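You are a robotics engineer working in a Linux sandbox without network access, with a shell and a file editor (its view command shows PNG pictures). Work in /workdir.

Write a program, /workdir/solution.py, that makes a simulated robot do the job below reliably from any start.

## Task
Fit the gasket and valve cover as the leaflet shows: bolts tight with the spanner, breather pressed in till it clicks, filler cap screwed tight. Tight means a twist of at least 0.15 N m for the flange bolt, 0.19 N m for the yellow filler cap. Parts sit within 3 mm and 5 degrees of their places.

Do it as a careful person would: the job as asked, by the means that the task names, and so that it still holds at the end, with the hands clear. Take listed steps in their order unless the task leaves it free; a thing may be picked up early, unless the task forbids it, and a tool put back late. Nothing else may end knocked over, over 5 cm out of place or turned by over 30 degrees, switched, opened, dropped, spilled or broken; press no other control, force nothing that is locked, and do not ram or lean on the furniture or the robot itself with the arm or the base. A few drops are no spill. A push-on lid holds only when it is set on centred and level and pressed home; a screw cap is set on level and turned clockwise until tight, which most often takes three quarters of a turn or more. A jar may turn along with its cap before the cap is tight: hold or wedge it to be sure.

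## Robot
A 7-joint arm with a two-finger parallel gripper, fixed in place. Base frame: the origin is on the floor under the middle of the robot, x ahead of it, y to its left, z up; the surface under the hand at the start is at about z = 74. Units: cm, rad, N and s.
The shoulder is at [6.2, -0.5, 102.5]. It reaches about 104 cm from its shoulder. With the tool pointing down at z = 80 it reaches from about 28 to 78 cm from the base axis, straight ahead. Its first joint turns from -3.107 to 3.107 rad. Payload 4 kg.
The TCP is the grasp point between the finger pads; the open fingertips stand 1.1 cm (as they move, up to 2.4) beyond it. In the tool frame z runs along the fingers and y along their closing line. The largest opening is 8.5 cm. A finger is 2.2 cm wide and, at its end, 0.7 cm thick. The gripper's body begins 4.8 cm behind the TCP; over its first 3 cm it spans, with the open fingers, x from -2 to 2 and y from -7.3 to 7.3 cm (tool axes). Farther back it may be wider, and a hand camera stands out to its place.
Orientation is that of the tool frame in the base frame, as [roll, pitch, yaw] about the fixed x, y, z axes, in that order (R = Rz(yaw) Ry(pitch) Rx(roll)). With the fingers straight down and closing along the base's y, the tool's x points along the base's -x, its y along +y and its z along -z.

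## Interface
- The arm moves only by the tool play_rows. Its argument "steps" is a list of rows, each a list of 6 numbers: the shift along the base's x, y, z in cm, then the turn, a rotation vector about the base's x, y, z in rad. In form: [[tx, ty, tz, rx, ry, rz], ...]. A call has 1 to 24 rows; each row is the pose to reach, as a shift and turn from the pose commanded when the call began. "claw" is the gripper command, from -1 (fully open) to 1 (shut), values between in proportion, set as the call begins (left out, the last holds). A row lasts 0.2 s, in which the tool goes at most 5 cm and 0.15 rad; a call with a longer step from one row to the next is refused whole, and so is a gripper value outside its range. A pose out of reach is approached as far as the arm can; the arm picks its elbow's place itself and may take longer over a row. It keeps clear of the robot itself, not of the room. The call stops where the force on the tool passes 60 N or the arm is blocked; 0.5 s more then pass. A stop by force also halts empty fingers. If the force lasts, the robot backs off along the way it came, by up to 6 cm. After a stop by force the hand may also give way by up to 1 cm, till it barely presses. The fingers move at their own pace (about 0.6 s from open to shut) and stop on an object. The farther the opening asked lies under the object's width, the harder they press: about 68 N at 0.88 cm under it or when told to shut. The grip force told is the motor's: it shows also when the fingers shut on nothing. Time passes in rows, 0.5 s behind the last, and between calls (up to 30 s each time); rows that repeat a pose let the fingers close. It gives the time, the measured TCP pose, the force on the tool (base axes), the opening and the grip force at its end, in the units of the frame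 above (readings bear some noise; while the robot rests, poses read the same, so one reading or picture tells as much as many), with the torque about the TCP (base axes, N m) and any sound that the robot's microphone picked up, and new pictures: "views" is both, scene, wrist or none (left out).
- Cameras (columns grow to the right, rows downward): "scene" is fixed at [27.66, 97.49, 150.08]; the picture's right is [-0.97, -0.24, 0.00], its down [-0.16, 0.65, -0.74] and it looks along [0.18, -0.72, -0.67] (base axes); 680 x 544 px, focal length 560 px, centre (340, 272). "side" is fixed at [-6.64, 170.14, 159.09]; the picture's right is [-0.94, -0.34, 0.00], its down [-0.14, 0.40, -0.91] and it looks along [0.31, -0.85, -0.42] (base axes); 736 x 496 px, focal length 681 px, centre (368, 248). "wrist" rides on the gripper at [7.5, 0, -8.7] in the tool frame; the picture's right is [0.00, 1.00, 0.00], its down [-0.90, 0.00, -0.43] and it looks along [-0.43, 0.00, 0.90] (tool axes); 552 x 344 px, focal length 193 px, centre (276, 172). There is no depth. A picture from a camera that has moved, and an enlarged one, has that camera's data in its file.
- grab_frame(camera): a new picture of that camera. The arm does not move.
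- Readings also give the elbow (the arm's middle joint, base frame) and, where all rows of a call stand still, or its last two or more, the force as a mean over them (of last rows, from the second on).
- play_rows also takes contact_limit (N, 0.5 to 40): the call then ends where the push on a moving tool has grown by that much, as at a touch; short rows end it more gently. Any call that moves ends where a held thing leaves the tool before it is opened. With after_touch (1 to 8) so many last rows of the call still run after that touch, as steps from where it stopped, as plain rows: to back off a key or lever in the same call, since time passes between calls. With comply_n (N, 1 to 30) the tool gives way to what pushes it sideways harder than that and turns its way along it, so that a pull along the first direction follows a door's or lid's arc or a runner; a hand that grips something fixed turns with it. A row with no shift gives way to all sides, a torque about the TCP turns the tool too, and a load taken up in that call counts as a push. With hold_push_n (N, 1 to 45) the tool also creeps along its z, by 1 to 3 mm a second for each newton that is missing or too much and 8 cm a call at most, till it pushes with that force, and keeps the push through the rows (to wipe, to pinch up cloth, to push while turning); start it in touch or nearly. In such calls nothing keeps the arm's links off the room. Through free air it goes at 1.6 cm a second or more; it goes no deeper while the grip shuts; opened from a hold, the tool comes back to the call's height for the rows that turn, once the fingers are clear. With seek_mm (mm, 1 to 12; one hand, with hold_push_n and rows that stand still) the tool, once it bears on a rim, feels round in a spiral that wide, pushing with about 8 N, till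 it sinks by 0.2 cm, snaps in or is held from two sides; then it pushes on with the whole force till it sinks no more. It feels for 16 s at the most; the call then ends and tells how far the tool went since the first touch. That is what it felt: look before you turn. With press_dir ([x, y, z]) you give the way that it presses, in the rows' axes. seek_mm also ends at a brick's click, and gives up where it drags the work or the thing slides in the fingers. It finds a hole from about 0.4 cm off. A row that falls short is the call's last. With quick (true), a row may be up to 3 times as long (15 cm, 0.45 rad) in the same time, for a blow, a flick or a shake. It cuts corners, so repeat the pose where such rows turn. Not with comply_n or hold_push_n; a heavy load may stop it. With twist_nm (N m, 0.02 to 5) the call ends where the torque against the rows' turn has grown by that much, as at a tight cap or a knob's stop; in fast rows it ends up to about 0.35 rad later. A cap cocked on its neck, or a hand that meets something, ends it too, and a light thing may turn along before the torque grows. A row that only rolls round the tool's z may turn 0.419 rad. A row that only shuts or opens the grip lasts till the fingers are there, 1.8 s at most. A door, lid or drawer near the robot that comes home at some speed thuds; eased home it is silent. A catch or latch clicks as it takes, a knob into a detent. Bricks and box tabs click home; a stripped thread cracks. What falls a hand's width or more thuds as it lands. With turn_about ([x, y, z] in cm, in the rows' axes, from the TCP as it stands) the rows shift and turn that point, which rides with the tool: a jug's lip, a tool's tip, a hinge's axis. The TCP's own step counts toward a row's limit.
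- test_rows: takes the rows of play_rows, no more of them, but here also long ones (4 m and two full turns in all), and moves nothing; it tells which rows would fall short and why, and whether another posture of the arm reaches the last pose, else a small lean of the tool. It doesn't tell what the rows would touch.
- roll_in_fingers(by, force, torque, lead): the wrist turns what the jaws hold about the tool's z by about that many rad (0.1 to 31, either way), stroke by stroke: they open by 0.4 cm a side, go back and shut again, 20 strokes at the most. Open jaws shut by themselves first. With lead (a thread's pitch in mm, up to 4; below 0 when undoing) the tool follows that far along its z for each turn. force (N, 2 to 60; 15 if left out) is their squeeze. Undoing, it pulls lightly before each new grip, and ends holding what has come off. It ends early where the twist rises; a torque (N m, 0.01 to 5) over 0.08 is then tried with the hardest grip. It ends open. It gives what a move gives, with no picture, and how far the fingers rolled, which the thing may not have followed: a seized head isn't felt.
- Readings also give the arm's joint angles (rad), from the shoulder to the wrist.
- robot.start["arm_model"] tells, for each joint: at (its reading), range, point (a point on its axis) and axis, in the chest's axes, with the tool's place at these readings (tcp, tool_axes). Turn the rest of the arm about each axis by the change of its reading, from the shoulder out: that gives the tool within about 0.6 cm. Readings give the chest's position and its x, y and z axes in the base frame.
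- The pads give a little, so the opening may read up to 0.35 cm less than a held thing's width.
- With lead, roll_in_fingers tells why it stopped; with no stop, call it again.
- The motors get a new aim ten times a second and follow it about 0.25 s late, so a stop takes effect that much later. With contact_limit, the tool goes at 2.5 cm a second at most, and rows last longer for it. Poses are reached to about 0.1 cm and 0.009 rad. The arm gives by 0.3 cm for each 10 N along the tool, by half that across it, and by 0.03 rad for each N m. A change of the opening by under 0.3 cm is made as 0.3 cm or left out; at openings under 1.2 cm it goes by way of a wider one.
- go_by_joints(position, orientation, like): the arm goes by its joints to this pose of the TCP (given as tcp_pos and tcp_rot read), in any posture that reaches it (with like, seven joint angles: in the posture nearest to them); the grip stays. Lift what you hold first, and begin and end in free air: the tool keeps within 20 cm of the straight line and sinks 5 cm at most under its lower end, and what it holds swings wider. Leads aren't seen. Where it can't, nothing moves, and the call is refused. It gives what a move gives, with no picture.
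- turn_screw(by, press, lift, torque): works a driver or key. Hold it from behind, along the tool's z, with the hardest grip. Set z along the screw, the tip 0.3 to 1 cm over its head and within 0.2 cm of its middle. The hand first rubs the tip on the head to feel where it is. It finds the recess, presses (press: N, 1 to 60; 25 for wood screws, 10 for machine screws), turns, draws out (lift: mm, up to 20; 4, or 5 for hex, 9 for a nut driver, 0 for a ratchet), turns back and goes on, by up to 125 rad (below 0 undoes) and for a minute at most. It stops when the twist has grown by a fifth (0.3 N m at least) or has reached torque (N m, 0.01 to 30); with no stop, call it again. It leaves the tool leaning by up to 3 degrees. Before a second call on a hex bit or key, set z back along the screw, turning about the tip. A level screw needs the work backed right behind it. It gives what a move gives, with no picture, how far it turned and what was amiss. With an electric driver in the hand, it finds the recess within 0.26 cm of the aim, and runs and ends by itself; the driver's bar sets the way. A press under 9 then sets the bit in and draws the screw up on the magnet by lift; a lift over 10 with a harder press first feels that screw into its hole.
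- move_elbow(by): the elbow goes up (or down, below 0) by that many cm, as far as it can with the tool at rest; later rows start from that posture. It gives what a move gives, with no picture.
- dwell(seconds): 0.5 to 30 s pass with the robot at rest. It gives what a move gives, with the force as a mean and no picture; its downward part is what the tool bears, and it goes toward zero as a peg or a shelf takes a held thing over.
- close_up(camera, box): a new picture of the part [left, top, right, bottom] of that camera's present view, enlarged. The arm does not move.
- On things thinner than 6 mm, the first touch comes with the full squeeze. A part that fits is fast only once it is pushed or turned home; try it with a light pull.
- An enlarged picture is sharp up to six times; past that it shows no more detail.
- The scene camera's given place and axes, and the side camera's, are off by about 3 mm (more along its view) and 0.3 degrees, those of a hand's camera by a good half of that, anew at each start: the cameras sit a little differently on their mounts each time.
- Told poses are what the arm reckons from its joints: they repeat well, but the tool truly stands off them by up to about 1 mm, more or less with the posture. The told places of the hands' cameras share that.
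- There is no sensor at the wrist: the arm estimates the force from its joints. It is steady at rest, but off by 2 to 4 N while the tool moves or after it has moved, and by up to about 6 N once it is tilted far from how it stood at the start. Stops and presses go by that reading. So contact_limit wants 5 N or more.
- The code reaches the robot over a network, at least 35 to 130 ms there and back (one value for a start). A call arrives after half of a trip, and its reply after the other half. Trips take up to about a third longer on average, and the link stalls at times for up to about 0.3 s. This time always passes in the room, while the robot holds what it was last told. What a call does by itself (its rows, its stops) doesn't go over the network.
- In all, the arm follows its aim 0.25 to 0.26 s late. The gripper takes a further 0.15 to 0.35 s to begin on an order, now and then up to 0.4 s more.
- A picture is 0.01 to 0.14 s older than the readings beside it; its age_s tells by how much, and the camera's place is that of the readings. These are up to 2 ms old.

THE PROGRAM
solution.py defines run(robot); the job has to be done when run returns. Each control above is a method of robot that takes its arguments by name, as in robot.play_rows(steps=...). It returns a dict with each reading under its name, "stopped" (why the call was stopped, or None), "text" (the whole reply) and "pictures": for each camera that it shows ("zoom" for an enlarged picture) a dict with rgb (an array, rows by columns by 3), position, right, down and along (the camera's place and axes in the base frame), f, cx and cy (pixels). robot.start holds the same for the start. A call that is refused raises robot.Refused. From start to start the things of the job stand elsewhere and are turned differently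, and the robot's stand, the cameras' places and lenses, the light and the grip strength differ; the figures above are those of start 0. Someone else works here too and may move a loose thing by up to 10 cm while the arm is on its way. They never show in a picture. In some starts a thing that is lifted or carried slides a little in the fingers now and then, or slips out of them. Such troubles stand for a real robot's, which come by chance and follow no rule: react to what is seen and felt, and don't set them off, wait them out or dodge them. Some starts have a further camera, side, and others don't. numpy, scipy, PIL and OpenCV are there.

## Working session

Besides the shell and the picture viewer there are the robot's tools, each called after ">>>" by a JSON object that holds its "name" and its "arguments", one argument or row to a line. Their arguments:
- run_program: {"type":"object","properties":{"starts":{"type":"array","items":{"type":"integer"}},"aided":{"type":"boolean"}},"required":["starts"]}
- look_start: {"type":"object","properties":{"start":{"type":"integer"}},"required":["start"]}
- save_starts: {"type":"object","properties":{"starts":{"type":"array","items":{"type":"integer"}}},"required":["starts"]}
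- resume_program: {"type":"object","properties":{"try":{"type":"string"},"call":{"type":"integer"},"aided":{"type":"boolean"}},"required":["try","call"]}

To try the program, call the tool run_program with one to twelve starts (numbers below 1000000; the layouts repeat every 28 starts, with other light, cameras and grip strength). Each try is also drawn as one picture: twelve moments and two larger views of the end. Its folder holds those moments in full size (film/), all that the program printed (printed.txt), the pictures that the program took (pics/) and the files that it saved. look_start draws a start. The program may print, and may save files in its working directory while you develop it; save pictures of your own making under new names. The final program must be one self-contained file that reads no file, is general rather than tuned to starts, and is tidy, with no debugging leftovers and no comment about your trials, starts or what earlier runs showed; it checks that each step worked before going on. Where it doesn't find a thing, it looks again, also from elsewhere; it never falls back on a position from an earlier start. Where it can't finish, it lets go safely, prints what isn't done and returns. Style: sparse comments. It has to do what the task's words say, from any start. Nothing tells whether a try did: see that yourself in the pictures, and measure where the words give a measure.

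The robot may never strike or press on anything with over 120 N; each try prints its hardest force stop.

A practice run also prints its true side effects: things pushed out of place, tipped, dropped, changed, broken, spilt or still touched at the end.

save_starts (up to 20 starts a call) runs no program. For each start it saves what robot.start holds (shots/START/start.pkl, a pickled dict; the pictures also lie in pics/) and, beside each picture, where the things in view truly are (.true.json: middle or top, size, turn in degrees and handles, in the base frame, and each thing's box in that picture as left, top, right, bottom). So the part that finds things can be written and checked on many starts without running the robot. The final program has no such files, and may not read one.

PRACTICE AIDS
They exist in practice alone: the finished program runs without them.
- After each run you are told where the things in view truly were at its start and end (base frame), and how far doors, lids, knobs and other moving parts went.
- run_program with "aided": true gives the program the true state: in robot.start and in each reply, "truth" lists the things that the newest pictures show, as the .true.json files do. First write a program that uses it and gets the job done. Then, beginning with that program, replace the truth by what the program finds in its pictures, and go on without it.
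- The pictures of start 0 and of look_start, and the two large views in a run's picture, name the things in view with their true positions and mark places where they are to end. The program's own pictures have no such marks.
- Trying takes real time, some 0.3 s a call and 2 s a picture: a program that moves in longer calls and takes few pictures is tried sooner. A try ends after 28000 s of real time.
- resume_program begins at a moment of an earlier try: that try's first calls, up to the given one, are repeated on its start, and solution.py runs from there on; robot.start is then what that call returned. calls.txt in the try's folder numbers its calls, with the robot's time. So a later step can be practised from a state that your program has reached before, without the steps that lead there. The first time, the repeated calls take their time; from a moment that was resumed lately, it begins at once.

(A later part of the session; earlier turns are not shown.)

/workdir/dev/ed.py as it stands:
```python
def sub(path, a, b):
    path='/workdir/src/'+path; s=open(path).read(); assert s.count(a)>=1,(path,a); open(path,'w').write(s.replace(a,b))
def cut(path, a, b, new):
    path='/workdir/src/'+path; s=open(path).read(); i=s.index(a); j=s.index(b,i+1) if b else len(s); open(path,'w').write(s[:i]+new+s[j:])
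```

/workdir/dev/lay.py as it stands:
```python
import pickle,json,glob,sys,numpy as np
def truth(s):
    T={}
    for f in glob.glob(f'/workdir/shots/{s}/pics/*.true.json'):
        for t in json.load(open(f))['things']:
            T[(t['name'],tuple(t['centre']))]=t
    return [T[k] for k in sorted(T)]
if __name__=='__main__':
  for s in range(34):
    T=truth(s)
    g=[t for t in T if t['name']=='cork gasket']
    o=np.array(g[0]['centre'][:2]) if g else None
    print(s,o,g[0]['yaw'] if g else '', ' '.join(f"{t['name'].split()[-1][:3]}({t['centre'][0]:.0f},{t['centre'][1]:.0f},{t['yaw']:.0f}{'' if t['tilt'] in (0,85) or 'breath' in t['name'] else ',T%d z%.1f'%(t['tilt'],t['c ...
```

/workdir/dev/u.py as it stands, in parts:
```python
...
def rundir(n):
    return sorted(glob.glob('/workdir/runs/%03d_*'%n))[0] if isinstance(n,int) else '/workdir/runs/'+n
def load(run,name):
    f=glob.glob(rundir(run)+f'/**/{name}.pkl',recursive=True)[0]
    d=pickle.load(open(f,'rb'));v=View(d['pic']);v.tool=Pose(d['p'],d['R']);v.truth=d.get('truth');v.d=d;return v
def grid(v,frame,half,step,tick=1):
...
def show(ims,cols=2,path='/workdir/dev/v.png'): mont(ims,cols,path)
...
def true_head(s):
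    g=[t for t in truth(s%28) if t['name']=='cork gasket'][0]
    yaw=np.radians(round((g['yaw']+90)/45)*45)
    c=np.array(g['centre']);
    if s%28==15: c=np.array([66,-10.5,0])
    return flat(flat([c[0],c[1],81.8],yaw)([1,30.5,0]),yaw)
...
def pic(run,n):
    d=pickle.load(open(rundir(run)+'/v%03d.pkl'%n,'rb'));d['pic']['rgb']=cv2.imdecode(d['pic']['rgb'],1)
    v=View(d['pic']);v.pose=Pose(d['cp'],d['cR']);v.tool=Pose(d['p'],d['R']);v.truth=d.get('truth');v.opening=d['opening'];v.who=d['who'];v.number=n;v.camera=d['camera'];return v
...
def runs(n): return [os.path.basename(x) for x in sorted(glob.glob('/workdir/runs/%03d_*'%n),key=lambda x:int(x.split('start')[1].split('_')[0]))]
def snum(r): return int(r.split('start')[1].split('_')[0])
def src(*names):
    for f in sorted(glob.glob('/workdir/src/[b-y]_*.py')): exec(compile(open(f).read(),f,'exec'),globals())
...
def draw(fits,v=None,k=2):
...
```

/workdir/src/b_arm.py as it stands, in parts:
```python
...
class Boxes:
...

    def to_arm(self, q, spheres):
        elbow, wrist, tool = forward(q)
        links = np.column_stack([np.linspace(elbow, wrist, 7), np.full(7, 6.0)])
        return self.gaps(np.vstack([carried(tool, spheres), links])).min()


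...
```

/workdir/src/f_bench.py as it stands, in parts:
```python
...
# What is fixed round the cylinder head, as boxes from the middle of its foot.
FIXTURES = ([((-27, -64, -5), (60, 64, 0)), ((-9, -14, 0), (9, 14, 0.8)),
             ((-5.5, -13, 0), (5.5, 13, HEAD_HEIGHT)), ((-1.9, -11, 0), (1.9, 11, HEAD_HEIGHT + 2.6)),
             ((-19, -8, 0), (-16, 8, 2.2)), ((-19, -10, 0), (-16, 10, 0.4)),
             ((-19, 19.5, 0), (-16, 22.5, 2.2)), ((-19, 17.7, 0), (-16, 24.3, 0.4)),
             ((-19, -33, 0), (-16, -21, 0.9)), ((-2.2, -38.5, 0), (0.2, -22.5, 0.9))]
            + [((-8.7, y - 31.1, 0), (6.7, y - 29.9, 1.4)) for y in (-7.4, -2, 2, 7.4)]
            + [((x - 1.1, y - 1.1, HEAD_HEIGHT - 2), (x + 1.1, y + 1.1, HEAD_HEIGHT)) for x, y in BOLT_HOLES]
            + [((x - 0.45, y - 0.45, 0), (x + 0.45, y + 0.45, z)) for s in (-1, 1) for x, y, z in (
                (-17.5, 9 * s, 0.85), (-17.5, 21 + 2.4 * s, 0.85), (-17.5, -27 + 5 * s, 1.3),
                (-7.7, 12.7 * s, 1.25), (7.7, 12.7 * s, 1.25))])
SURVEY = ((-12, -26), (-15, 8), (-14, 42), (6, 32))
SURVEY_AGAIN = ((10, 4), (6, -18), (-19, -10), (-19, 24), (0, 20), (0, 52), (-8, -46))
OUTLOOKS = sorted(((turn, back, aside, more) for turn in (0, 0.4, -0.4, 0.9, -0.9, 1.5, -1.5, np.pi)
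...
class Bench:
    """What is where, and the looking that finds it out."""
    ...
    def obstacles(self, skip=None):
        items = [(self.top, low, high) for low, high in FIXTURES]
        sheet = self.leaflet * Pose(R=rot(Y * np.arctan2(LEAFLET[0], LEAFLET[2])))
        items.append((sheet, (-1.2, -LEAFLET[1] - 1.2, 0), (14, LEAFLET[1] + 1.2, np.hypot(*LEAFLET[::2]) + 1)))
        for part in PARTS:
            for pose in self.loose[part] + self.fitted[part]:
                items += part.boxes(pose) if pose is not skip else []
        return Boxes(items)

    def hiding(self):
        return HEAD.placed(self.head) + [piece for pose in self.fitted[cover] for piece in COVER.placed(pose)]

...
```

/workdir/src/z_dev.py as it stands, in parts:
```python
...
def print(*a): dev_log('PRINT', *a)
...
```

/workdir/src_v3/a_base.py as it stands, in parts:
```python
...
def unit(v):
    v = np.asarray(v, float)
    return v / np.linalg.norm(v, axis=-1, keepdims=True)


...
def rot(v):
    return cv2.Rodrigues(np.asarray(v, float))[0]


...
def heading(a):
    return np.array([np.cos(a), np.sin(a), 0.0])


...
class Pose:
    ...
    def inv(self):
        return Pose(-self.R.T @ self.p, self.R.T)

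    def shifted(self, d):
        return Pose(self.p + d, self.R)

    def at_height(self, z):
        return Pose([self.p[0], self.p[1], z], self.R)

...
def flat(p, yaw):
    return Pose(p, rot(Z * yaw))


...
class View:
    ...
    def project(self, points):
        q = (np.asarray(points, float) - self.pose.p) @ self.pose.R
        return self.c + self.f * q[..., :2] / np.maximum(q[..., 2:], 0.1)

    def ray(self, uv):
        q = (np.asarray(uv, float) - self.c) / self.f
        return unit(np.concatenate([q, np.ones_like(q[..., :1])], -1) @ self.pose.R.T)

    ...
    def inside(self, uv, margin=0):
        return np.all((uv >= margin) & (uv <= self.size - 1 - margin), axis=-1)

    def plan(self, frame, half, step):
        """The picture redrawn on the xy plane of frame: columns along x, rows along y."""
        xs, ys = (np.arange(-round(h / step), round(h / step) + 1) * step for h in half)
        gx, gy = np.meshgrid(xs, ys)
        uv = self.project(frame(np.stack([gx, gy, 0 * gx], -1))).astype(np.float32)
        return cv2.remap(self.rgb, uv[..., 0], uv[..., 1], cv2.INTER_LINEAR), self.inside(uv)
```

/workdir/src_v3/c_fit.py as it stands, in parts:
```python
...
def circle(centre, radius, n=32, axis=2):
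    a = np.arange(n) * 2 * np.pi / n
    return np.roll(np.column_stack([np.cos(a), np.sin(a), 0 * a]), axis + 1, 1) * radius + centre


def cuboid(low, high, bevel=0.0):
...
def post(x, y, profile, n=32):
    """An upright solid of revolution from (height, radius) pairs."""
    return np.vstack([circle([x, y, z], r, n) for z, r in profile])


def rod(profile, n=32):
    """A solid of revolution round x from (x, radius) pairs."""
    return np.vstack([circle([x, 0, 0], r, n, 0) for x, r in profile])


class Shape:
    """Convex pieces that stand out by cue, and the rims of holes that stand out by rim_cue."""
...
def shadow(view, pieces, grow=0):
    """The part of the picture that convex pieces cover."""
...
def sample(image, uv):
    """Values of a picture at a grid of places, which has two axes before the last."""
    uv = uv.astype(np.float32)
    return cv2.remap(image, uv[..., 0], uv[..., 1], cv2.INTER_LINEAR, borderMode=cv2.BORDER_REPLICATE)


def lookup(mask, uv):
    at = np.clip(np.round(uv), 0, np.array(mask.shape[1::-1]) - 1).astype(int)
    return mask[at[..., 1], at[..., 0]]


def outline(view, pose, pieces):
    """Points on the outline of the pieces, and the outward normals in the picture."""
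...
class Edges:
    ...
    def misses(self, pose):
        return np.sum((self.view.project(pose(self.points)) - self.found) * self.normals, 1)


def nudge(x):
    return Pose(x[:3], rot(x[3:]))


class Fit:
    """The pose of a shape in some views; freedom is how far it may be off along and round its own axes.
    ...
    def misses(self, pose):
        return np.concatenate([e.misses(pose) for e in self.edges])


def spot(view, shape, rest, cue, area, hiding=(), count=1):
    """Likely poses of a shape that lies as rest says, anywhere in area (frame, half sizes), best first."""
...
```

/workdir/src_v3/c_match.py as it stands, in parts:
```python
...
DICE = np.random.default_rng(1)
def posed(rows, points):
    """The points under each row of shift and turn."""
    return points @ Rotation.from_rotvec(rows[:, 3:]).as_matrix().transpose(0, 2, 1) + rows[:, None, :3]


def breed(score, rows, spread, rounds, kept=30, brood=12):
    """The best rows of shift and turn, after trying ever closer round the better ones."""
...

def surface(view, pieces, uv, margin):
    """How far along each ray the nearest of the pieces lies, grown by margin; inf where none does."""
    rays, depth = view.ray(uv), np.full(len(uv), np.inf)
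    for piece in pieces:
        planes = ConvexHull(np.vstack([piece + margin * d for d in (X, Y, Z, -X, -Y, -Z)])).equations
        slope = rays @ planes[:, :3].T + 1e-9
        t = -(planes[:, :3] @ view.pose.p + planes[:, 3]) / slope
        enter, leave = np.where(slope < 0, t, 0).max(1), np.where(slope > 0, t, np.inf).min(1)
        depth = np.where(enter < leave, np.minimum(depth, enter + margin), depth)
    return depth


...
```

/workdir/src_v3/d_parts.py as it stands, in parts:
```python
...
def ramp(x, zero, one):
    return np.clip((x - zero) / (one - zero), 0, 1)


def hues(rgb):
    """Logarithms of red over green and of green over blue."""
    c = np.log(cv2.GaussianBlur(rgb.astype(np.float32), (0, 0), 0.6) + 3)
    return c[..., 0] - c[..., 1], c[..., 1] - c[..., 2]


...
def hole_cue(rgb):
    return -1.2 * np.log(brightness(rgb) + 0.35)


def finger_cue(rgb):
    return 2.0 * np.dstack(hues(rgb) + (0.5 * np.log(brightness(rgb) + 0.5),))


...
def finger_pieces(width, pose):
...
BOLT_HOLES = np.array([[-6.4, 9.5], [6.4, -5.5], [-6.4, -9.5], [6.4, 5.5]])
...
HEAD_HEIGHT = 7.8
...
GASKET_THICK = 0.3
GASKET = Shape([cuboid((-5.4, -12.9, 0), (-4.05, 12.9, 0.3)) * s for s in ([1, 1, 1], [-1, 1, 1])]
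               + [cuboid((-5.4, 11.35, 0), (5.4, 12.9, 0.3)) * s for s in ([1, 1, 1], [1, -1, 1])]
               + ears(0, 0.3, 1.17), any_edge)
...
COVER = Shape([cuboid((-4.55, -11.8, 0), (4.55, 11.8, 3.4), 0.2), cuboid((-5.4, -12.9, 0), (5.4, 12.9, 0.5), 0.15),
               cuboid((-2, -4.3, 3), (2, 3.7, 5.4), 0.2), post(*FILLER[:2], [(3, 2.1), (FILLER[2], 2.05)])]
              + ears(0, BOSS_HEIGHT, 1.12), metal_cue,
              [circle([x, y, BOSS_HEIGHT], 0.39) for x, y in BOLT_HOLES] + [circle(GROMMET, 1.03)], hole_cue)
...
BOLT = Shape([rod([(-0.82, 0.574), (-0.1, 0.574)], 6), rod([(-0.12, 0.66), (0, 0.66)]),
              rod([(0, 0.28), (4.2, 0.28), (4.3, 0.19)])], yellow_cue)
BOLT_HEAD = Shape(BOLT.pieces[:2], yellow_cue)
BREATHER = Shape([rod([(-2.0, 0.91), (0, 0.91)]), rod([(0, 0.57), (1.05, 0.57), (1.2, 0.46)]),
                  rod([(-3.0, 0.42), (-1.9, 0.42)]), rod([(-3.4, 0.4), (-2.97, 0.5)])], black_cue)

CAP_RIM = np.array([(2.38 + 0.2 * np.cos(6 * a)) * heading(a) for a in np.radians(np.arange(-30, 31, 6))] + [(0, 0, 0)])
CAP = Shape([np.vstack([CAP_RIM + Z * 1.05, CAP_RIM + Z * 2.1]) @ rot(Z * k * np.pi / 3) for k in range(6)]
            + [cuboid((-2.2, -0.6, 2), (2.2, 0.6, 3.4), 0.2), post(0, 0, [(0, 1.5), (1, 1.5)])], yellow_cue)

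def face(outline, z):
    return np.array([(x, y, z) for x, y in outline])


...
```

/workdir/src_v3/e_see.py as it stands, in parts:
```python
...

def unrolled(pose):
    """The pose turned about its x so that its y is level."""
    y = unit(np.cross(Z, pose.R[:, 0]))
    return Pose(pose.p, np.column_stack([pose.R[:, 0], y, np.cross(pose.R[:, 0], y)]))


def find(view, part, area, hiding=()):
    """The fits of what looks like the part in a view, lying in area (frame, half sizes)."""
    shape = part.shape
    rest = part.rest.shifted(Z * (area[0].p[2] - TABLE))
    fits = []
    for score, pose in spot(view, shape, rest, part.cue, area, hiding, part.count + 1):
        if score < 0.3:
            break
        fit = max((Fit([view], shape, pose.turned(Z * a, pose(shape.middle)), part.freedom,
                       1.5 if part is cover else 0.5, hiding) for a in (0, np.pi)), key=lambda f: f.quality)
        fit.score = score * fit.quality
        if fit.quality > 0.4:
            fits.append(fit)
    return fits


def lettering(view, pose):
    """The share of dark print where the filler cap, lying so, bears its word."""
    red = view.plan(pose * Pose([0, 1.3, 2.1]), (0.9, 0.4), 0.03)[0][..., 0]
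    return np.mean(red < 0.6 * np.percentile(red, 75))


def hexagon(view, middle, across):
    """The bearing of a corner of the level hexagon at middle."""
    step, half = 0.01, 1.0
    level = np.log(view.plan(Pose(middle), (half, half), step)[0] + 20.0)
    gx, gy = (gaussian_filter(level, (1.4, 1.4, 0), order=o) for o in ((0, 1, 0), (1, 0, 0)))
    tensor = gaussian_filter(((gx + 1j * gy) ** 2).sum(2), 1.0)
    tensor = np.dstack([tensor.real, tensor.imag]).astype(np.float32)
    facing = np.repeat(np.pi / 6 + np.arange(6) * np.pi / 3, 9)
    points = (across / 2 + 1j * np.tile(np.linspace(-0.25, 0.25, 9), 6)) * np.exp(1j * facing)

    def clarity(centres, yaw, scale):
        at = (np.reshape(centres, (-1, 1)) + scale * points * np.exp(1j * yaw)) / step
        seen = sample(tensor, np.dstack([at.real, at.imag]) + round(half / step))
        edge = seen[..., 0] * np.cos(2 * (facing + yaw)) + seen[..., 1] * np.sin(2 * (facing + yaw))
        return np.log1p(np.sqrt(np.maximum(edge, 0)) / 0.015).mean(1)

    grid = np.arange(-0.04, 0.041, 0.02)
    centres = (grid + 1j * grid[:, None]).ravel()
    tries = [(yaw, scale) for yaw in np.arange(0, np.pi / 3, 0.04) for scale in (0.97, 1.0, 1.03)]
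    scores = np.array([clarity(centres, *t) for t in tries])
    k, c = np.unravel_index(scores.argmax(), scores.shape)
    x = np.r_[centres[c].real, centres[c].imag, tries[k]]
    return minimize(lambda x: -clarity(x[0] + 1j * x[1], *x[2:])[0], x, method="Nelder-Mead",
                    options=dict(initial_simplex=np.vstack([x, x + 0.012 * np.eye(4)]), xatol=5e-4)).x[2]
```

```bash
cd /workdir && cat > /tmp/t.py <<'EOF'
exec(open('/workdir/dev/u.py').read());src()
ims=[]
for r in ('025_start1','025_start3'):
    d=[d for d in pickle.load(open(rundir(r)+'/drops.pkl','rb')) if d['part']==3][0]
    top=true_head(snum(r)).at_height(74)
    for n in d['wide'][:2]:
        ims.append(grid(pic(r,n),top*flat([-17.5,-27,1.62],np.pi/2),(7.5,3),0.025))
show(ims,2)
EOF
python3 /tmp/t.py
```

```text
(no output)
```

View /workdir/dev/v.png

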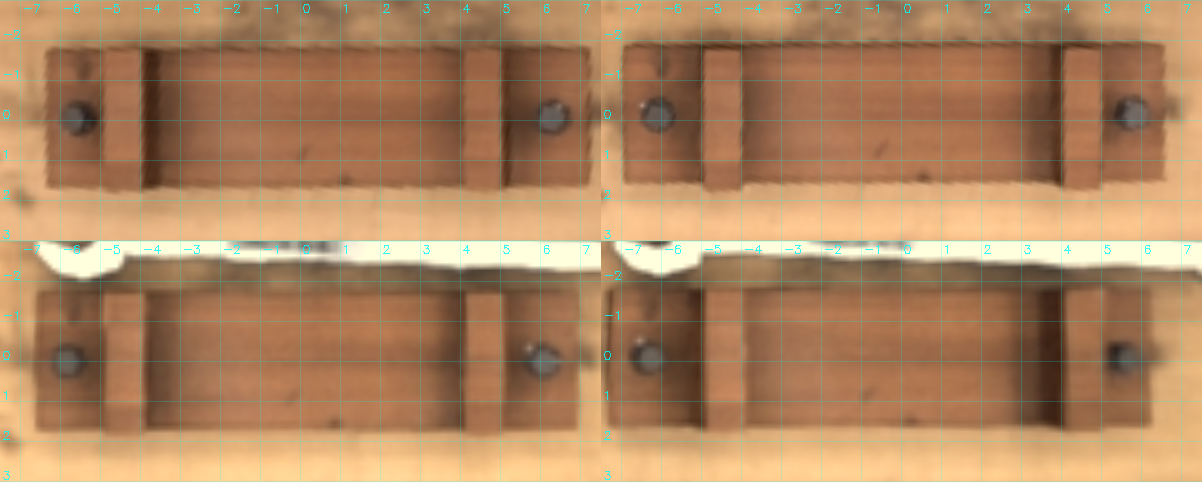

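```bash
cd /workdir && cat > /tmp/e3.py <<'EOF'
import sys; sys.path.insert(0,'/workdir/dev')
from ed import *
sub('b_arm.py','''    def to_arm(self''','''    def hit(self, origin, rays):
        """How far each ray goes till it meets a box, and which box that is."""
        depth, which = np.full(rays.shape[:-1], np.inf), np.full(rays.shape[:-1], -1)
        for k, (centre, half, R) in enumerate(zip(self.centre, self.half, self.R)):
            slope = 1 / (rays @ R + 1e-9)
            middle, reach = (centre - origin) @ R * slope, half * np.abs(slope)
            enter, leave = (middle - reach).max(-1), (middle + reach).min(-1)
            nearer = (enter > 0) & (enter <= leave) & (enter < depth)
            depth[nearer], which[nearer] = enter[nearer], k
        return depth, which

    def to_arm(self''')
sub('d_parts.py','''def finger_cue(rgb):''','''def dark_cue(rgb):
    u, v = hues(rgb)
    return 2 * hole_cue(rgb) - np.abs(u) - np.abs(v)


def finger_cue(rgb):''')
cut('d_parts.py','BREATHER = Shape','CAP_RIM =','''BREATHER = Shape([rod([(-2.0, 0.92), (0, 0.92)]), rod([(0, 0.585), (1.05, 0.585), (1.2, 0.47)]),
                  rod([(-3.0, 0.43), (-1.9, 0.43)]), rod([(-3.4, 0.41), (-2.97, 0.515)])], dark_cue)

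''')
cut('d_parts.py','def face(outline',None,'''def face(outline):
    return np.array([(x, y, 0.0) for x, y in outline])


# The spanner's sides mirror the bench, so only its top counts. Its origin lies between the jaws, its shaft along -x.
JAW_ANGLE = np.radians(15)
JAWS = [face(o) * [1, s, 1] @ rot(Z * JAW_ANGLE).T for s in (-1, 1) for o in (
    [(-1.24, 0), (-1.24, 0.54), (-0.47, 1.02), (-0.47, 0)], [(-0.47, 0.3), (-0.47, 1.02), (-0.22, 0.52)],
    [(-0.47, 0.52), (-0.47, 1.02), (0.24, 1.06), (0.82, 0.77), (0.89, 0.52)])]
SPANNER = Shape(JAWS + [face([(-14.1, -0.3), (-14.1, 0.3), (-1.1, 0.5), (-1.1, -0.5)]), circle([-14.8, 0, 0], 0.77)],
                grey_cue)

# The leaflet's upper corner, from the middle of its foot.
LEAFLET = np.array([12.7, 21.0, 27.7])

BLOCK = Shape(rims=[circle([0, y, 0], 0.35) for y in (-6, -2, 2, 6)], rim_cue=hole_cue)

TABLE = 74.0
FLAT_FREEDOM = (1.0, 1.0, 0, 0, 0, 0.25)
ABOUT, OVER = Pose(R=rot(Z * np.pi)), Pose(R=rot(X * np.pi))


class Part:
    """A loose thing: its shape, what makes it stand out, how well it must fit, and the ways it usually lies."""

    def __init__(self, name, shape, cue, sure, rests, count=1):
        self.name, self.shape, self.cue, self.sure, self.rests, self.count = name, shape, cue, sure, rests, count
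        self.size = np.ptp(shape.points, axis=0).max()
        self.large = self.size > 20
        self.round = shape in (BOLT, BREATHER)
        self.freedom = np.add(FLAT_FREEDOM, (0, 0, 0, 0.4 * (shape is BOLT), 0, 0))
        self.askew = self.freedom + (0, 0, 0.3, 0.08 * (shape not in (SPANNER, BREATHER)), 0.08, 0)
        self.skin, self.normals = skin(shape.pieces, 240 if self.large else 120)

    def twins(self, pose):
        """The poses in which it would show much the same outline."""
        turns = np.arange(12) * np.pi / 6 if self.shape is CAP else (0, np.pi)
        sides = (Pose(), OVER) if self.shape in (CAP, SPANNER) else (Pose(),)
        middle = Pose(self.shape.middle * (X + Z))
        return [pose * middle * side * Pose(R=rot(Z * a)) * middle.inv() for side in sides for a in turns]

    def plain(self, pose):
        """The pose without a roll that makes no difference or cannot be seen."""
        if self.shape is GASKET:
            return pose if pose.R[2, 2] > 0 else pose * Pose(GASKET_THICK * Z) * OVER
        if not self.round and self.shape is not SPANNER:
            return pose
        x = pose.R[:, 0]
        y = unit(np.cross(Z, x) + 1e-6 * pose.R[:, 1]) * (1 if self.round else np.sign(pose.R[2, 2]))
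        return Pose(pose.p, np.column_stack([x, y, np.cross(x, y)]))

    def apart(self, a, b):
        """How far the thing's ends lie apart between two poses."""
        points = self.shape.points * (X if self.round else 1)
        return np.linalg.norm(a(points) - b(points), axis=1).max()

    def boxes(self, pose):
        return [(pose, piece.min(0), piece.max(0)) for piece in self.shape.pieces + self.shape.rims[-1:]]


gasket = Part("gasket", GASKET, cork_cue, 0.5, [Pose(Z * (TABLE + z)) for z in (1.4, HEAD_HEIGHT, 0)])
cover = Part("cover", COVER, metal_cue, 0.5, [Pose(Z * TABLE)])
bolt = Part("bolt", BOLT, yellow_cue, 0.7, [Pose(Z * (TABLE + 0.66), rot(Y * 0.09))], len(BOLT_HOLES))
spanner = Part("spanner", SPANNER, grey_cue, 0.55,
               [Pose(Z * (TABLE + z)) * side for z in (2.03, 0.48) for side in (Pose(), OVER)])
breather = Part("breather", BREATHER, black_cue, 0.6, [Pose(Z * (TABLE + 0.93))])
cap = Part("filler cap", CAP, yellow_cue, 0.75, [Pose(Z * TABLE)])
PARTS = (gasket, cover, bolt, spanner, breather, cap)
''')
sub('c_match.py','''def surface(view''','''def skin(pieces, count):
    """Points spread evenly over the outside of the pieces, and the normals there."""
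    hulls = [ConvexHull(np.vstack([piece, piece - 1e-3 * Z])) for piece in pieces]
    corners = np.vstack([hull.points[hull.simplices] for hull in hulls])
    area = np.linalg.norm(np.cross(corners[:, 1] - corners[:, 0], corners[:, 2] - corners[:, 0]), axis=1)
    faces = DICE.choice(len(area), 20 * count, p=area / area.sum())
    points = np.einsum("nk,nkc->nc", DICE.dirichlet((1, 1, 1), len(faces)), corners[faces])
    normals = np.vstack([hull.equations[:, :3] for hull in hulls])[faces]
    room = 99.0 * np.all([((points + 0.01 * normals) @ hull.equations[:, :3].T + hull.equations[:, 3]).max(1) > 0
                          for hull in hulls], axis=0)
    chosen = []
    for _ in range(count):
        chosen.append(room.argmax())
        room = np.minimum(room, np.linalg.norm(points - points[chosen[-1]], axis=1))
    return points[chosen], normals[chosen]


class Trace:
    """How much each place in a view speaks for a part, beyond what the known things there account for."""

    def __init__(self, view, part, known):
        self.view, self.part = view, part
        self.rays = view.ray(np.stack(np.meshgrid(*(np.arange(0, n, 2) for n in view.size)), -1))
        self.depth, which = known.hit(view.pose.p, self.rays)
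        cue = cv2.blur(part.cue(view.rgb).astype(np.float32), (3, 3))[::2, ::2]
        usual = np.full(cue.shape, 0.35, np.float32)
        for k in np.unique(which[which != 0]):
            usual[which == k] = max(0.35, np.percentile(cue[which == k], 70))
        fingers = shadow(view, finger_pieces(view.opening, view.tool), 6)[::2, ::2]
        self.signs = (cue - cv2.dilate(usual, np.ones((5, 5)))) * ~fingers

    def score(self, rows):
        points = posed(rows, self.part.skin)
        sight = points - self.view.pose.p
        far, uv = np.linalg.norm(sight, axis=2), self.view.project(points)
        facing = np.abs((posed(rows * [0, 0, 0, 1, 1, 1], self.part.normals) * sight).sum(2)) / far
        shown = self.view.inside(uv) & (far < lookup(self.depth, uv / 2) + 0.5)
        return (sample(self.signs, uv / 2) * facing * shown - ramp(points[..., 2], TABLE, TABLE - 2)).mean(1)

    def seeds(self, count):
        """Rows of shift and turn that put some point of the part where this view speaks for it."""
        part = self.part
        liking = np.maximum(cv2.blur(self.signs, (3, 3)), 0).ravel() ** 2 * np.isfinite(self.depth.ravel()) + 1e-12
        at = DICE.choice(len(liking), count, p=liking / liking.sum())
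        far = np.minimum(self.depth.ravel()[at], 99) - DICE.exponential(0.6 + 0.08 * part.size, count)
        tilt = DICE.normal(size=(count, 2)) * DICE.random((count, 1)) * (0.5 if part.size > 10 else 3)
        turn = Rotation.from_euler("xyz", np.column_stack([tilt, DICE.uniform(0, 2 * np.pi, count)]))
        places = self.view.pose.p + self.rays.reshape(-1, 3)[at] * far[:, None]
        return np.column_stack([places - turn.apply(DICE.choice(part.skin, count)), turn.as_rotvec()])


def match(views, part, known):
    """The pose of a part that best accounts for what the views show besides the known things, and how well."""
    traces = [Trace(view, part, known) for view in views]

    def score(rows):
        return np.mean([trace.score(rows) for trace in traces], 0)

    spread = np.repeat([0.3 + 0.04 * part.size, 0.1 + 1.5 / part.size], 3)
    rows = np.vstack([breed(score, trace.seeds(2500), spread, 8, 20, 10)[:4] for trace in traces * 2])
    best = breed(score, rows, spread / 2, 14)[:1]
    return score(best)[0], part.plain(nudge(best[0]))


def surface(view''')
cut('f_bench.py','FIXTURES = ','SURVEY = ','''FIXTURES = ([((-27, -64, -5), (60, 64, 0)), ((-9, -14, 0), (9, 14, 0.8)),
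             ((-5.5, -13, 0), (5.5, 13, HEAD_HEIGHT)), ((-1.8, -11, 0), (1.8, 11, HEAD_HEIGHT + 2.6)),
             ((-19, -8, 0), (-16, 8, 2.2)), ((-19, -10, 0), (-16, 10, 0.4)),
             ((-19, 19.5, 0), (-16, 22.5, 2.2)), ((-19, 17.7, 0), (-16, 24.3, 0.4)),
             ((-19.3, -34, 0), (-15.7, -20, 0.4)), ((-2.2, -38.5, 0), (0.2, -22.5, 0.9))]
            + [((-19.3, y - 0.5, 0), (-15.7, y + 0.5, 1.6)) for y in (-31.5, -22.5)]
            + [((-8.7, y - 31.1, 0), (6.7, y - 29.9, 1.4)) for y in (-7.4, -2, 2, 7.4)]
            + [((x - 1, y - 1, HEAD_HEIGHT - 2), (x + 1, y + 1, HEAD_HEIGHT)) for x, y in BOLT_HOLES]
            + [((x - 0.45, y - 0.45, 0), (x + 0.45, y + 0.45, z)) for s in (-1, 1) for x, y, z in (
                (-17.5, 9 * s, 0.85), (-17.5, 21 + 2.4 * s, 0.85), (-17.5, -27 + 6.2 * s, 0.85),
                (-7.7, 12.7 * s, 1.25), (7.7, 12.7 * s, 1.25))])
''')
sub('f_bench.py','items = [(self.top, low, high) for low, high in FIXTURES]','items = [(self.top, low - 0.1 * (X + Y), high + 0.1 * (X + Y)) for low, high in FIXTURES]')
EOF
python3 /tmp/e3.py
cat >> dev/u.py <<'EOF'
def dev_dec(x):
    if isinstance(x, tuple) and x and x[0] == 'POSE': return Pose(x[1], x[2])
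    if isinstance(x, tuple) and x and x[0] == 'PART': return PARTS[x[1]]
    if isinstance(x, tuple) and x and x[0] == 'ARR': return np.array(x[1])
    if isinstance(x, dict): return {dev_dec(k): dev_dec(v) for k, v in x.items()}
    if isinstance(x, list): return [dev_dec(v) for v in x]
    return x
def drops(n=25):
    for r in runs(n):
        for d in pickle.load(open(rundir(r)+'/drops.pkl','rb')):
            b=Bench(None);vars(b).update(dev_dec(d['bench']))
            yield r,PARTS[d['part']],b,d
EOF
cat > /tmp/t.py <<'EOF'
exec(open('/workdir/dev/u.py').read());src()
import time
out={};t0=time.time();n=0;res={}
for r,part,b,d in drops():
    if snum(r)%2!=int(sys.argv[1]): continue
    vs=[pic(r,n) for n in d['wide']]
    s,P=match(vs,part,b.obstacles());n+=1
    c=np.array(d['truth']['centre']);res[r,d['wide'][0]]=(s,P.p,P.R)
    out.setdefault(part.name,[]).append('%d:%d/%.2f/%.1f'%(snum(r),sum(v.inside(v.project(c)) for v in vs),s,np.linalg.norm(P(part.shape.middle)-c)))
for k,v in out.items(): print(k,' '.join(v))
print((time.time()-t0)/n);pickle.dump(res,open('/tmp/wide%s.pkl'%sys.argv[1],'wb'))
EOF
export OMP_NUM_THREADS=1 OPENBLAS_NUM_THREADS=1; python3 /tmp/t.py 0 & python3 /tmp/t.py 1; wait
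```

```text
Traceback (most recent call last):
  File "/tmp/t.py", line 7, in <module>
    s,P=match(vs,part,b.obstacles());n+=1
        ~~~~~^^^^^^^^^^^^^^^^^^^^^^^
  File "/workdir/src/c_match.py", line 83, in match
    rows = np.vstack([breed(score, trace.seeds(2500), spread, 8, 20, 10)[:4] for trace in traces * 2])
ValueError: need at least one array to concatenate
Traceback (most recent call last):
  File "/tmp/t.py", line 7, in <module>
    s,P=match(vs,part,b.obstacles());n+=1
        ~~~~~^^^^^^^^^^^^^^^^^^^^^^^
  File "/workdir/src/c_match.py", line 83, in match
    rows = np.vstack([breed(score, trace.seeds(2500), spread, 8, 20, 10)[:4] for trace in traces * 2])
ValueError: need at least one array to concatenate
```

```bash
cd /workdir && sed -i 's/    vs=\[pic(r,n) for n in d\[.wide.\]\]/&\n    if not vs: print("noview",r,part.name,np.round(b.top.inv()(d["lost"]))); continue/' /tmp/t.py; export OMP_NUM_THREADS=1 OPENBLAS_NUM_THREADS=1; python3 /tmp/t.py 0 > /tmp/o0 & python3 /tmp/t.py 1 >/tmp/o1; wait; cat /tmp/o0 /tmp/o1 | sort
```

```text
2.9360379597236372
2.9584177795209383
bolt 1:3/0.07/0.1 1:3/0.09/0.2 3:3/0.21/21.9 7:3/0.14/0.2 7:3/0.17/0.2 15:3/0.18/0.1 15:3/0.26/0.1 19:3/0.22/0.2 19:3/0.23/0.1 21:3/0.18/0.2 21:3/0.22/0.1 23:3/0.07/0.2 23:3/0.13/0.2
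bolt 6:3/0.09/0.4 6:3/0.06/0.4 18:3/0.24/0.1 18:3/0.15/0.4 20:3/0.17/0.1 20:3/0.18/0.1 22:3/0.24/0.1 22:3/0.19/3.9 24:2/0.00/161.1 24:3/0.25/0.2
breather 1:3/0.24/0.1 3:3/0.25/0.2 7:3/0.22/0.3 15:3/0.20/0.1 19:3/0.24/0.1 21:3/0.18/0.2 23:1/0.09/76.1
breather 6:3/0.20/0.2 18:3/0.19/0.2 20:3/0.18/0.1 22:3/0.25/0.1 24:3/0.12/76.3
cover 1:3/0.26/1.1 3:3/0.21/1.0 7:3/0.32/0.6 15:3/0.33/0.6 19:3/0.26/1.1 23:3/0.29/1.1
cover 6:3/0.33/0.5 20:3/0.35/0.1 22:3/0.21/1.0 24:3/0.37/0.3
filler cap 1:3/0.35/0.2 3:0/0.02/250.6 7:3/0.38/0.2 19:3/0.00/215.6 23:3/0.38/0.1
filler cap 6:3/0.37/0.2 18:3/0.38/0.1 20:3/0.38/0.1 22:3/0.38/0.1 24:2/0.00/90.1
noview 025_start15 filler cap [-0.  8. 23.]
noview 025_start18 cover [ 1.  4. 19.]
noview 025_start21 cover [ 0.  5. 24.]
noview 025_start21 filler cap [ 0.  8. 23.]
spanner 1:3/0.45/0.1 3:3/0.47/0.2 7:3/0.45/0.2 15:3/0.34/0.2 19:3/0.33/0.0 21:3/0.47/0.1 23:3/0.30/0.1
spanner 6:3/0.37/0.1 18:3/0.39/0.3 20:3/0.24/0.1 22:3/0.37/0.1 24:3/0.41/0.3
```

```bash
cd /workdir && cat > /tmp/e4.py <<'EOF'
import sys; sys.path.insert(0,'/workdir/dev')
from ed import *
cut('e_see.py','def unrolled(pose)','def find(view','')
sub('e_see.py','''    rest = part.rest.shifted(Z * (area[0].p[2] - TABLE))
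''','')
sub('e_see.py','spot(view, shape, rest,','spot(view, shape, part.rests[0],')
cut('e_see.py','def lettering(','def hexagon','''def lettering(views, pose):
    """What speaks for or against the filler cap lying so, by the dark print where it would bear its word."""
    word = pose * Pose([0, 1.3, 2.1])
    facing, view = max(((unit(view.pose.p - word.p) @ word.R[:, 2], view) for view in views), key=lambda v: v[0])
    red = view.plan(word, (0.9, 0.4), 0.03)[0][..., 0]
    return (facing > 0.6) * (min(np.mean(red < 0.6 * np.percentile(red, 75)), 0.3) - 0.12)


def identify(views, part, guesses, hiding):
    """The best fit of a part near any of the guesses, whichever way round it lies."""
    def best(poses, reach):
        fits = [Fit(views, part.shape, pose, part.askew, reach, hiding) for pose in poses]
        return max(fits, key=lambda fit: fit.quality + (part is cap and lettering(views, fit.pose)))

    rough = best([twin for guess in guesses for twin in part.twins(guess)], 1.5 if part is cover else 0.6)
    return best(part.twins(rough.pose) if part is cap else [rough.pose], 0.4)


''')
EOF
python3 /tmp/e4.py
cat > /tmp/t.py <<'EOF'
exec(open('/workdir/dev/u.py').read());src()
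import time
W=pickle.load(open('/tmp/wide%s.pkl'%sys.argv[1],'rb'))
out={};t0=time.time();n=0;res={}
for r,part,b,d in drops():
    if not d['wide'] or (r,d['wide'][0]) not in W: continue
    s,p,R=W[r,d['wide'][0]];P=Pose(p,R);c=np.array(d['truth']['centre'])
    if np.linalg.norm(P(part.shape.middle)-c)>2: continue
    vs=[pic(r,n) for n in d['close']];n+=1
    if len(vs)<2: print('few',r,part.name,len(vs));continue
    def e(f):
        t=np.degrees(np.arccos(-f.pose.R[2,0] if part.round else f.pose.R[2,2]))
        return '%.2f,%.1f,%d'%(f.quality,np.linalg.norm(f.pose(part.shape.middle)-c-Z*.23*(part is spanner)),t-d['truth']['tilt'])
    H=b.hiding() if not part.large else []
    f=identify(vs[:2],part,[P],H);txt='%d:'%snum(r)+e(f)
    if f.quality<part.sure:
        f=identify(vs,part,[f.pose,match(vs,part,b.obstacles())[1]],H);txt+='>>'+e(f)
    out.setdefault(part.name,[]).append(txt);res[r,d['wide'][0]]=(f.pose.p,f.pose.R)
for k,v in out.items(): print(k,' '.join(v))
print((time.time()-t0)/n);pickle.dump(res,open('/tmp/close%s.pkl'%sys.argv[1],'wb'))
EOF
export OMP_NUM_THREADS=1 OPENBLAS_NUM_THREADS=1; python3 /tmp/t.py 0 > /tmp/o0 & python3 /tmp/t.py 1 >/tmp/o1; wait; cat /tmp/o0 /tmp/o1 | sort
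```

```text
0.5908858986461863
0.9567151832580566
bolt 1:0.93,0.1,-1 1:0.93,0.1,0 7:0.92,0.2,0 7:0.96,0.1,0 15:0.86,0.1,0 15:0.89,0.0,0 19:0.80,0.1,-1 19:0.97,0.1,0 21:0.99,0.1,0 21:0.99,0.0,0 23:0.90,0.1,0 23:1.00,0.1,0
bolt 6:0.89,0.2,0 6:0.81,0.1,-1 18:0.96,0.1,0 18:0.92,0.1,0 20:0.98,0.1,0 20:0.90,0.1,-1 22:0.90,0.0,0 24:0.87,0.1,0
breather 1:0.80,0.1,0 3:0.83,0.1,0 7:0.94,0.1,0 15:0.94,0.0,0 19:0.93,0.1,0 21:0.83,0.1,0
breather 6:0.59,0.1,-1>>0.68,0.1,0 18:0.95,0.1,0 20:0.87,0.0,1 22:0.85,0.1,0
cover 1:0.83,0.1,0 3:0.81,0.2,0 7:0.79,0.1,0 15:0.80,0.1,0 19:0.80,0.2,0 23:0.89,0.1,0
cover 6:0.74,0.2,0 20:0.85,0.1,0 22:0.77,0.1,0 24:0.78,0.2,0
filler cap 1:0.56,0.1,11>>0.72,0.1,1 7:0.87,0.1,1 23:0.88,0.1,0
filler cap 6:0.36,0.4,26>>0.61,0.2,2 18:0.93,0.1,1 20:0.86,0.2,2 22:0.88,0.1,1
spanner 1:0.96,0.1,0 3:0.89,0.1,0 7:0.84,0.3,7 15:0.68,0.0,0 19:0.88,0.1,1 21:0.98,0.1,0 23:0.90,0.1,0
spanner 6:0.62,0.1,179 18:0.92,0.1,1 20:0.69,0.1,0 22:0.84,0.2,-13 24:0.84,0.1,-11
```

```bash
cd /workdir && cat > /tmp/t2.py <<'EOF'
exec(open('/workdir/dev/u.py').read());src()
W={**pickle.load(open('/tmp/close0.pkl','rb')),**pickle.load(open('/tmp/close1.pkl','rb'))};ims=[]
for r,part,b,d in drops():
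    if (snum(r),part) in((1,cap),(6,cap),(6,spanner)):
        vs=[pic(r,n) for n in d['close']];f=Fit(vs,part.shape,Pose(*W[r,d['wide'][0]]),part.askew,.3,b.hiding())
        ims+=[draw(f,v,1) for v in vs[:2]]+[np.dstack([(part.cue(vs[0].rgb)*255).astype(np.uint8)]*3)]
show(ims,3)
EOF
python3 /tmp/t2.py
```

```text
(no output)
```

View /workdir/dev/v.png

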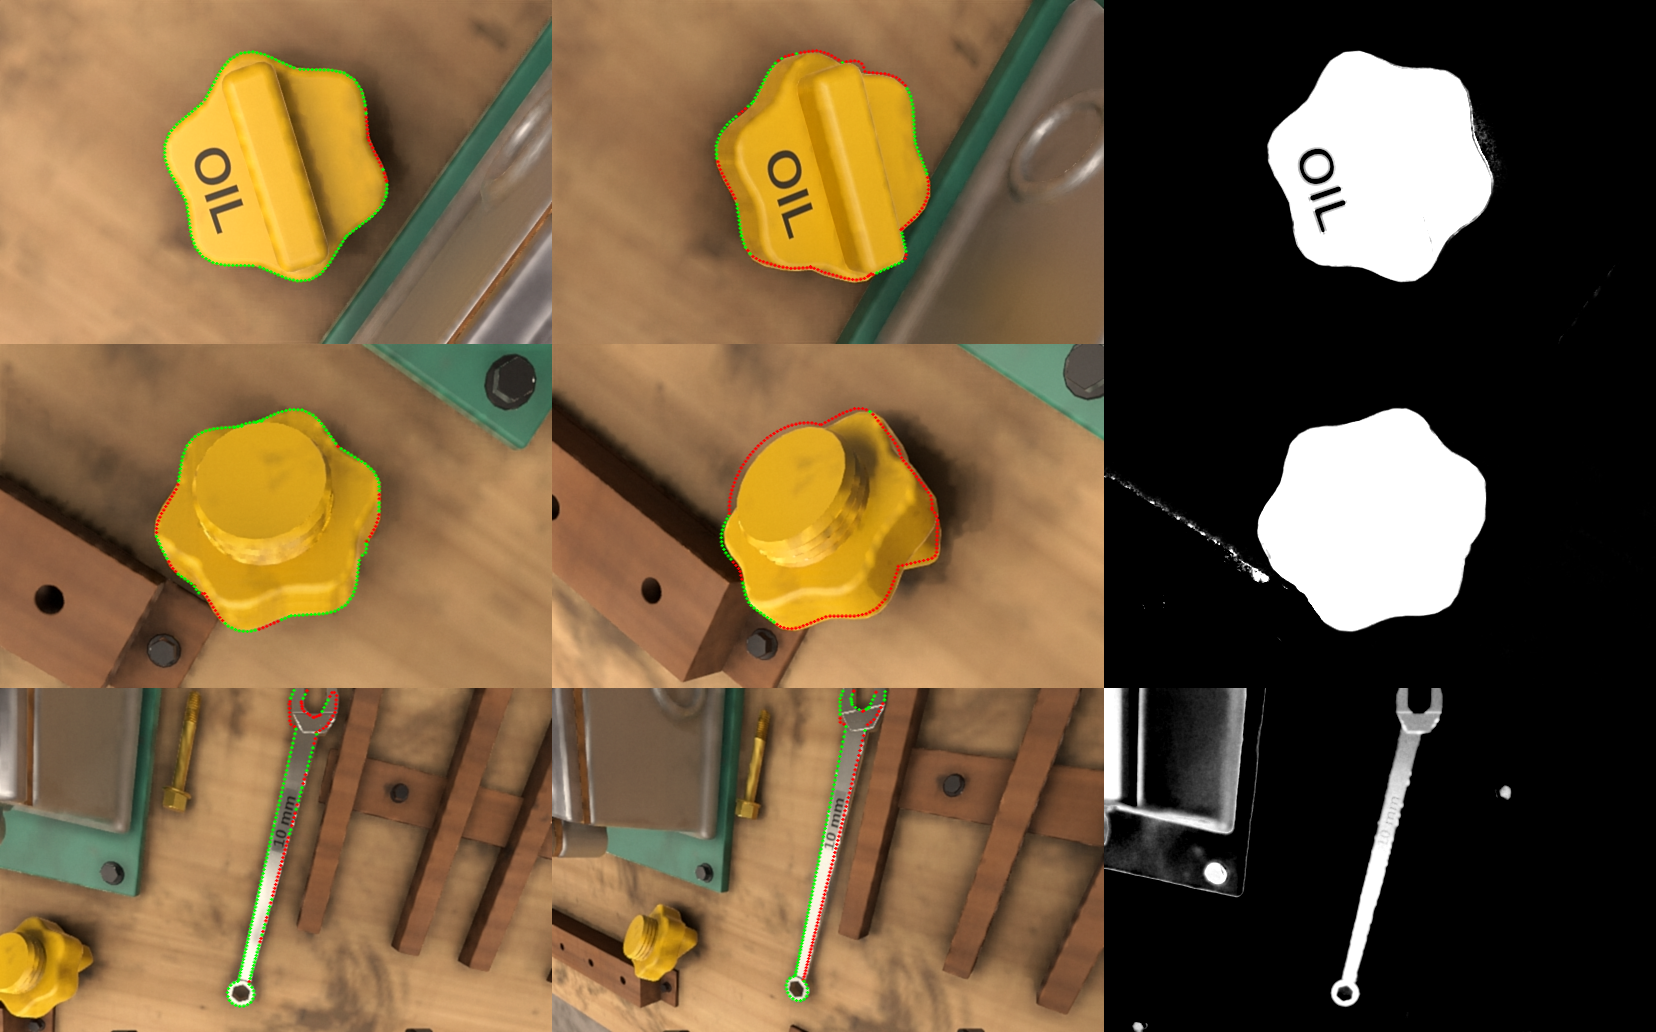

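```bash
cd /workdir && cat > /tmp/t2.py <<'EOF'
exec(open('/workdir/dev/u.py').read());src()
W={**pickle.load(open('/tmp/close0.pkl','rb')),**pickle.load(open('/tmp/close1.pkl','rb'))};S=[]
for r,part,b,d in drops():
    if part is cap and d['wide'] and (r,d['wide'][0]) in W and snum(r) in(1,6,7,20,23): S.append([[pic(r,n) for n in d['close']],Pose(*W[r,d['wide'][0]]),3 if snum(r)==6 else 1])
def mk(R,A,z0,z1,L,w,top,r0,r1,bev,rb):
    rim=np.array([(R+A*np.cos(6*a))*heading(a) for a in np.radians(np.arange(-30,31,6))]+[(0,0,0)])
    return Shape([np.vstack([rim*s+Z*z for s,z in((1-rb/R,z0),(1,z0+rb),(1,z1-rb),(1-rb/R,z1))])@rot(Z*k*np.pi/3) for k in range(6)]+[cuboid((-L,-w,2),(L,w,top),bev),post(0,0,[(0,r0),(.25,r1),(1.1,r1)])],yellow_cue)
def cost(x,upd=False):
    sh=mk(*x);c=0;q=[]
    for s in S:
        f=Fit(s[0],sh,s[1],cap.askew,.12);c+=s[2]*np.log1p(f.misses(f.pose)**2).mean();q.append(f.quality)
        if upd:s[1]=f.pose
    return (c,np.round(q,2)) if upd else c
x=np.array([2.38,.2,1.05,2.1,2.2,.6,3.4,1.35,1.45,.2,.08]);best=cost(x,True)[0]
for st in(.08,.05,.04,.02):
    for k in range(len(x)):
        for sg in(1,-1):
            y=x.copy();y[k]+=sg*st*(.4 if k<2 else 1);c=cost(y)
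            if c<best: x,best=y,c;break
    best,q=cost(x,True);print(x,round(best,2),q)
print([np.round(s[1].p[2],2) for s in S])
EOF
time python3 /tmp/t2.py
```

```text
[2.412 0.2   0.97  2.1   2.12  0.6   3.4   1.35  1.53  0.2   0.08 ] 4.0 [0.66 0.72 0.94 0.85 0.85]
[2.412 0.2   0.97  2.1   2.12  0.55  3.4   1.35  1.58  0.2   0.08 ] 3.9 [0.67 0.72 0.95 0.86 0.87]
[2.412 0.2   0.97  2.1   2.12  0.55  3.4   1.35  1.62  0.2   0.08 ] 3.88 [0.67 0.71 0.95 0.86 0.87]
[2.404 0.2   0.95  2.12  2.14  0.55  3.38  1.35  1.6   0.2   0.08 ] 3.71 [0.67 0.71 0.96 0.89 0.92]
[np.float64(74.08), np.float64(77.15), np.float64(74.05), np.float64(74.16), np.float64(74.1)]
real	0m27.540s
user	0m27.599s
sys	0m0.067s
```

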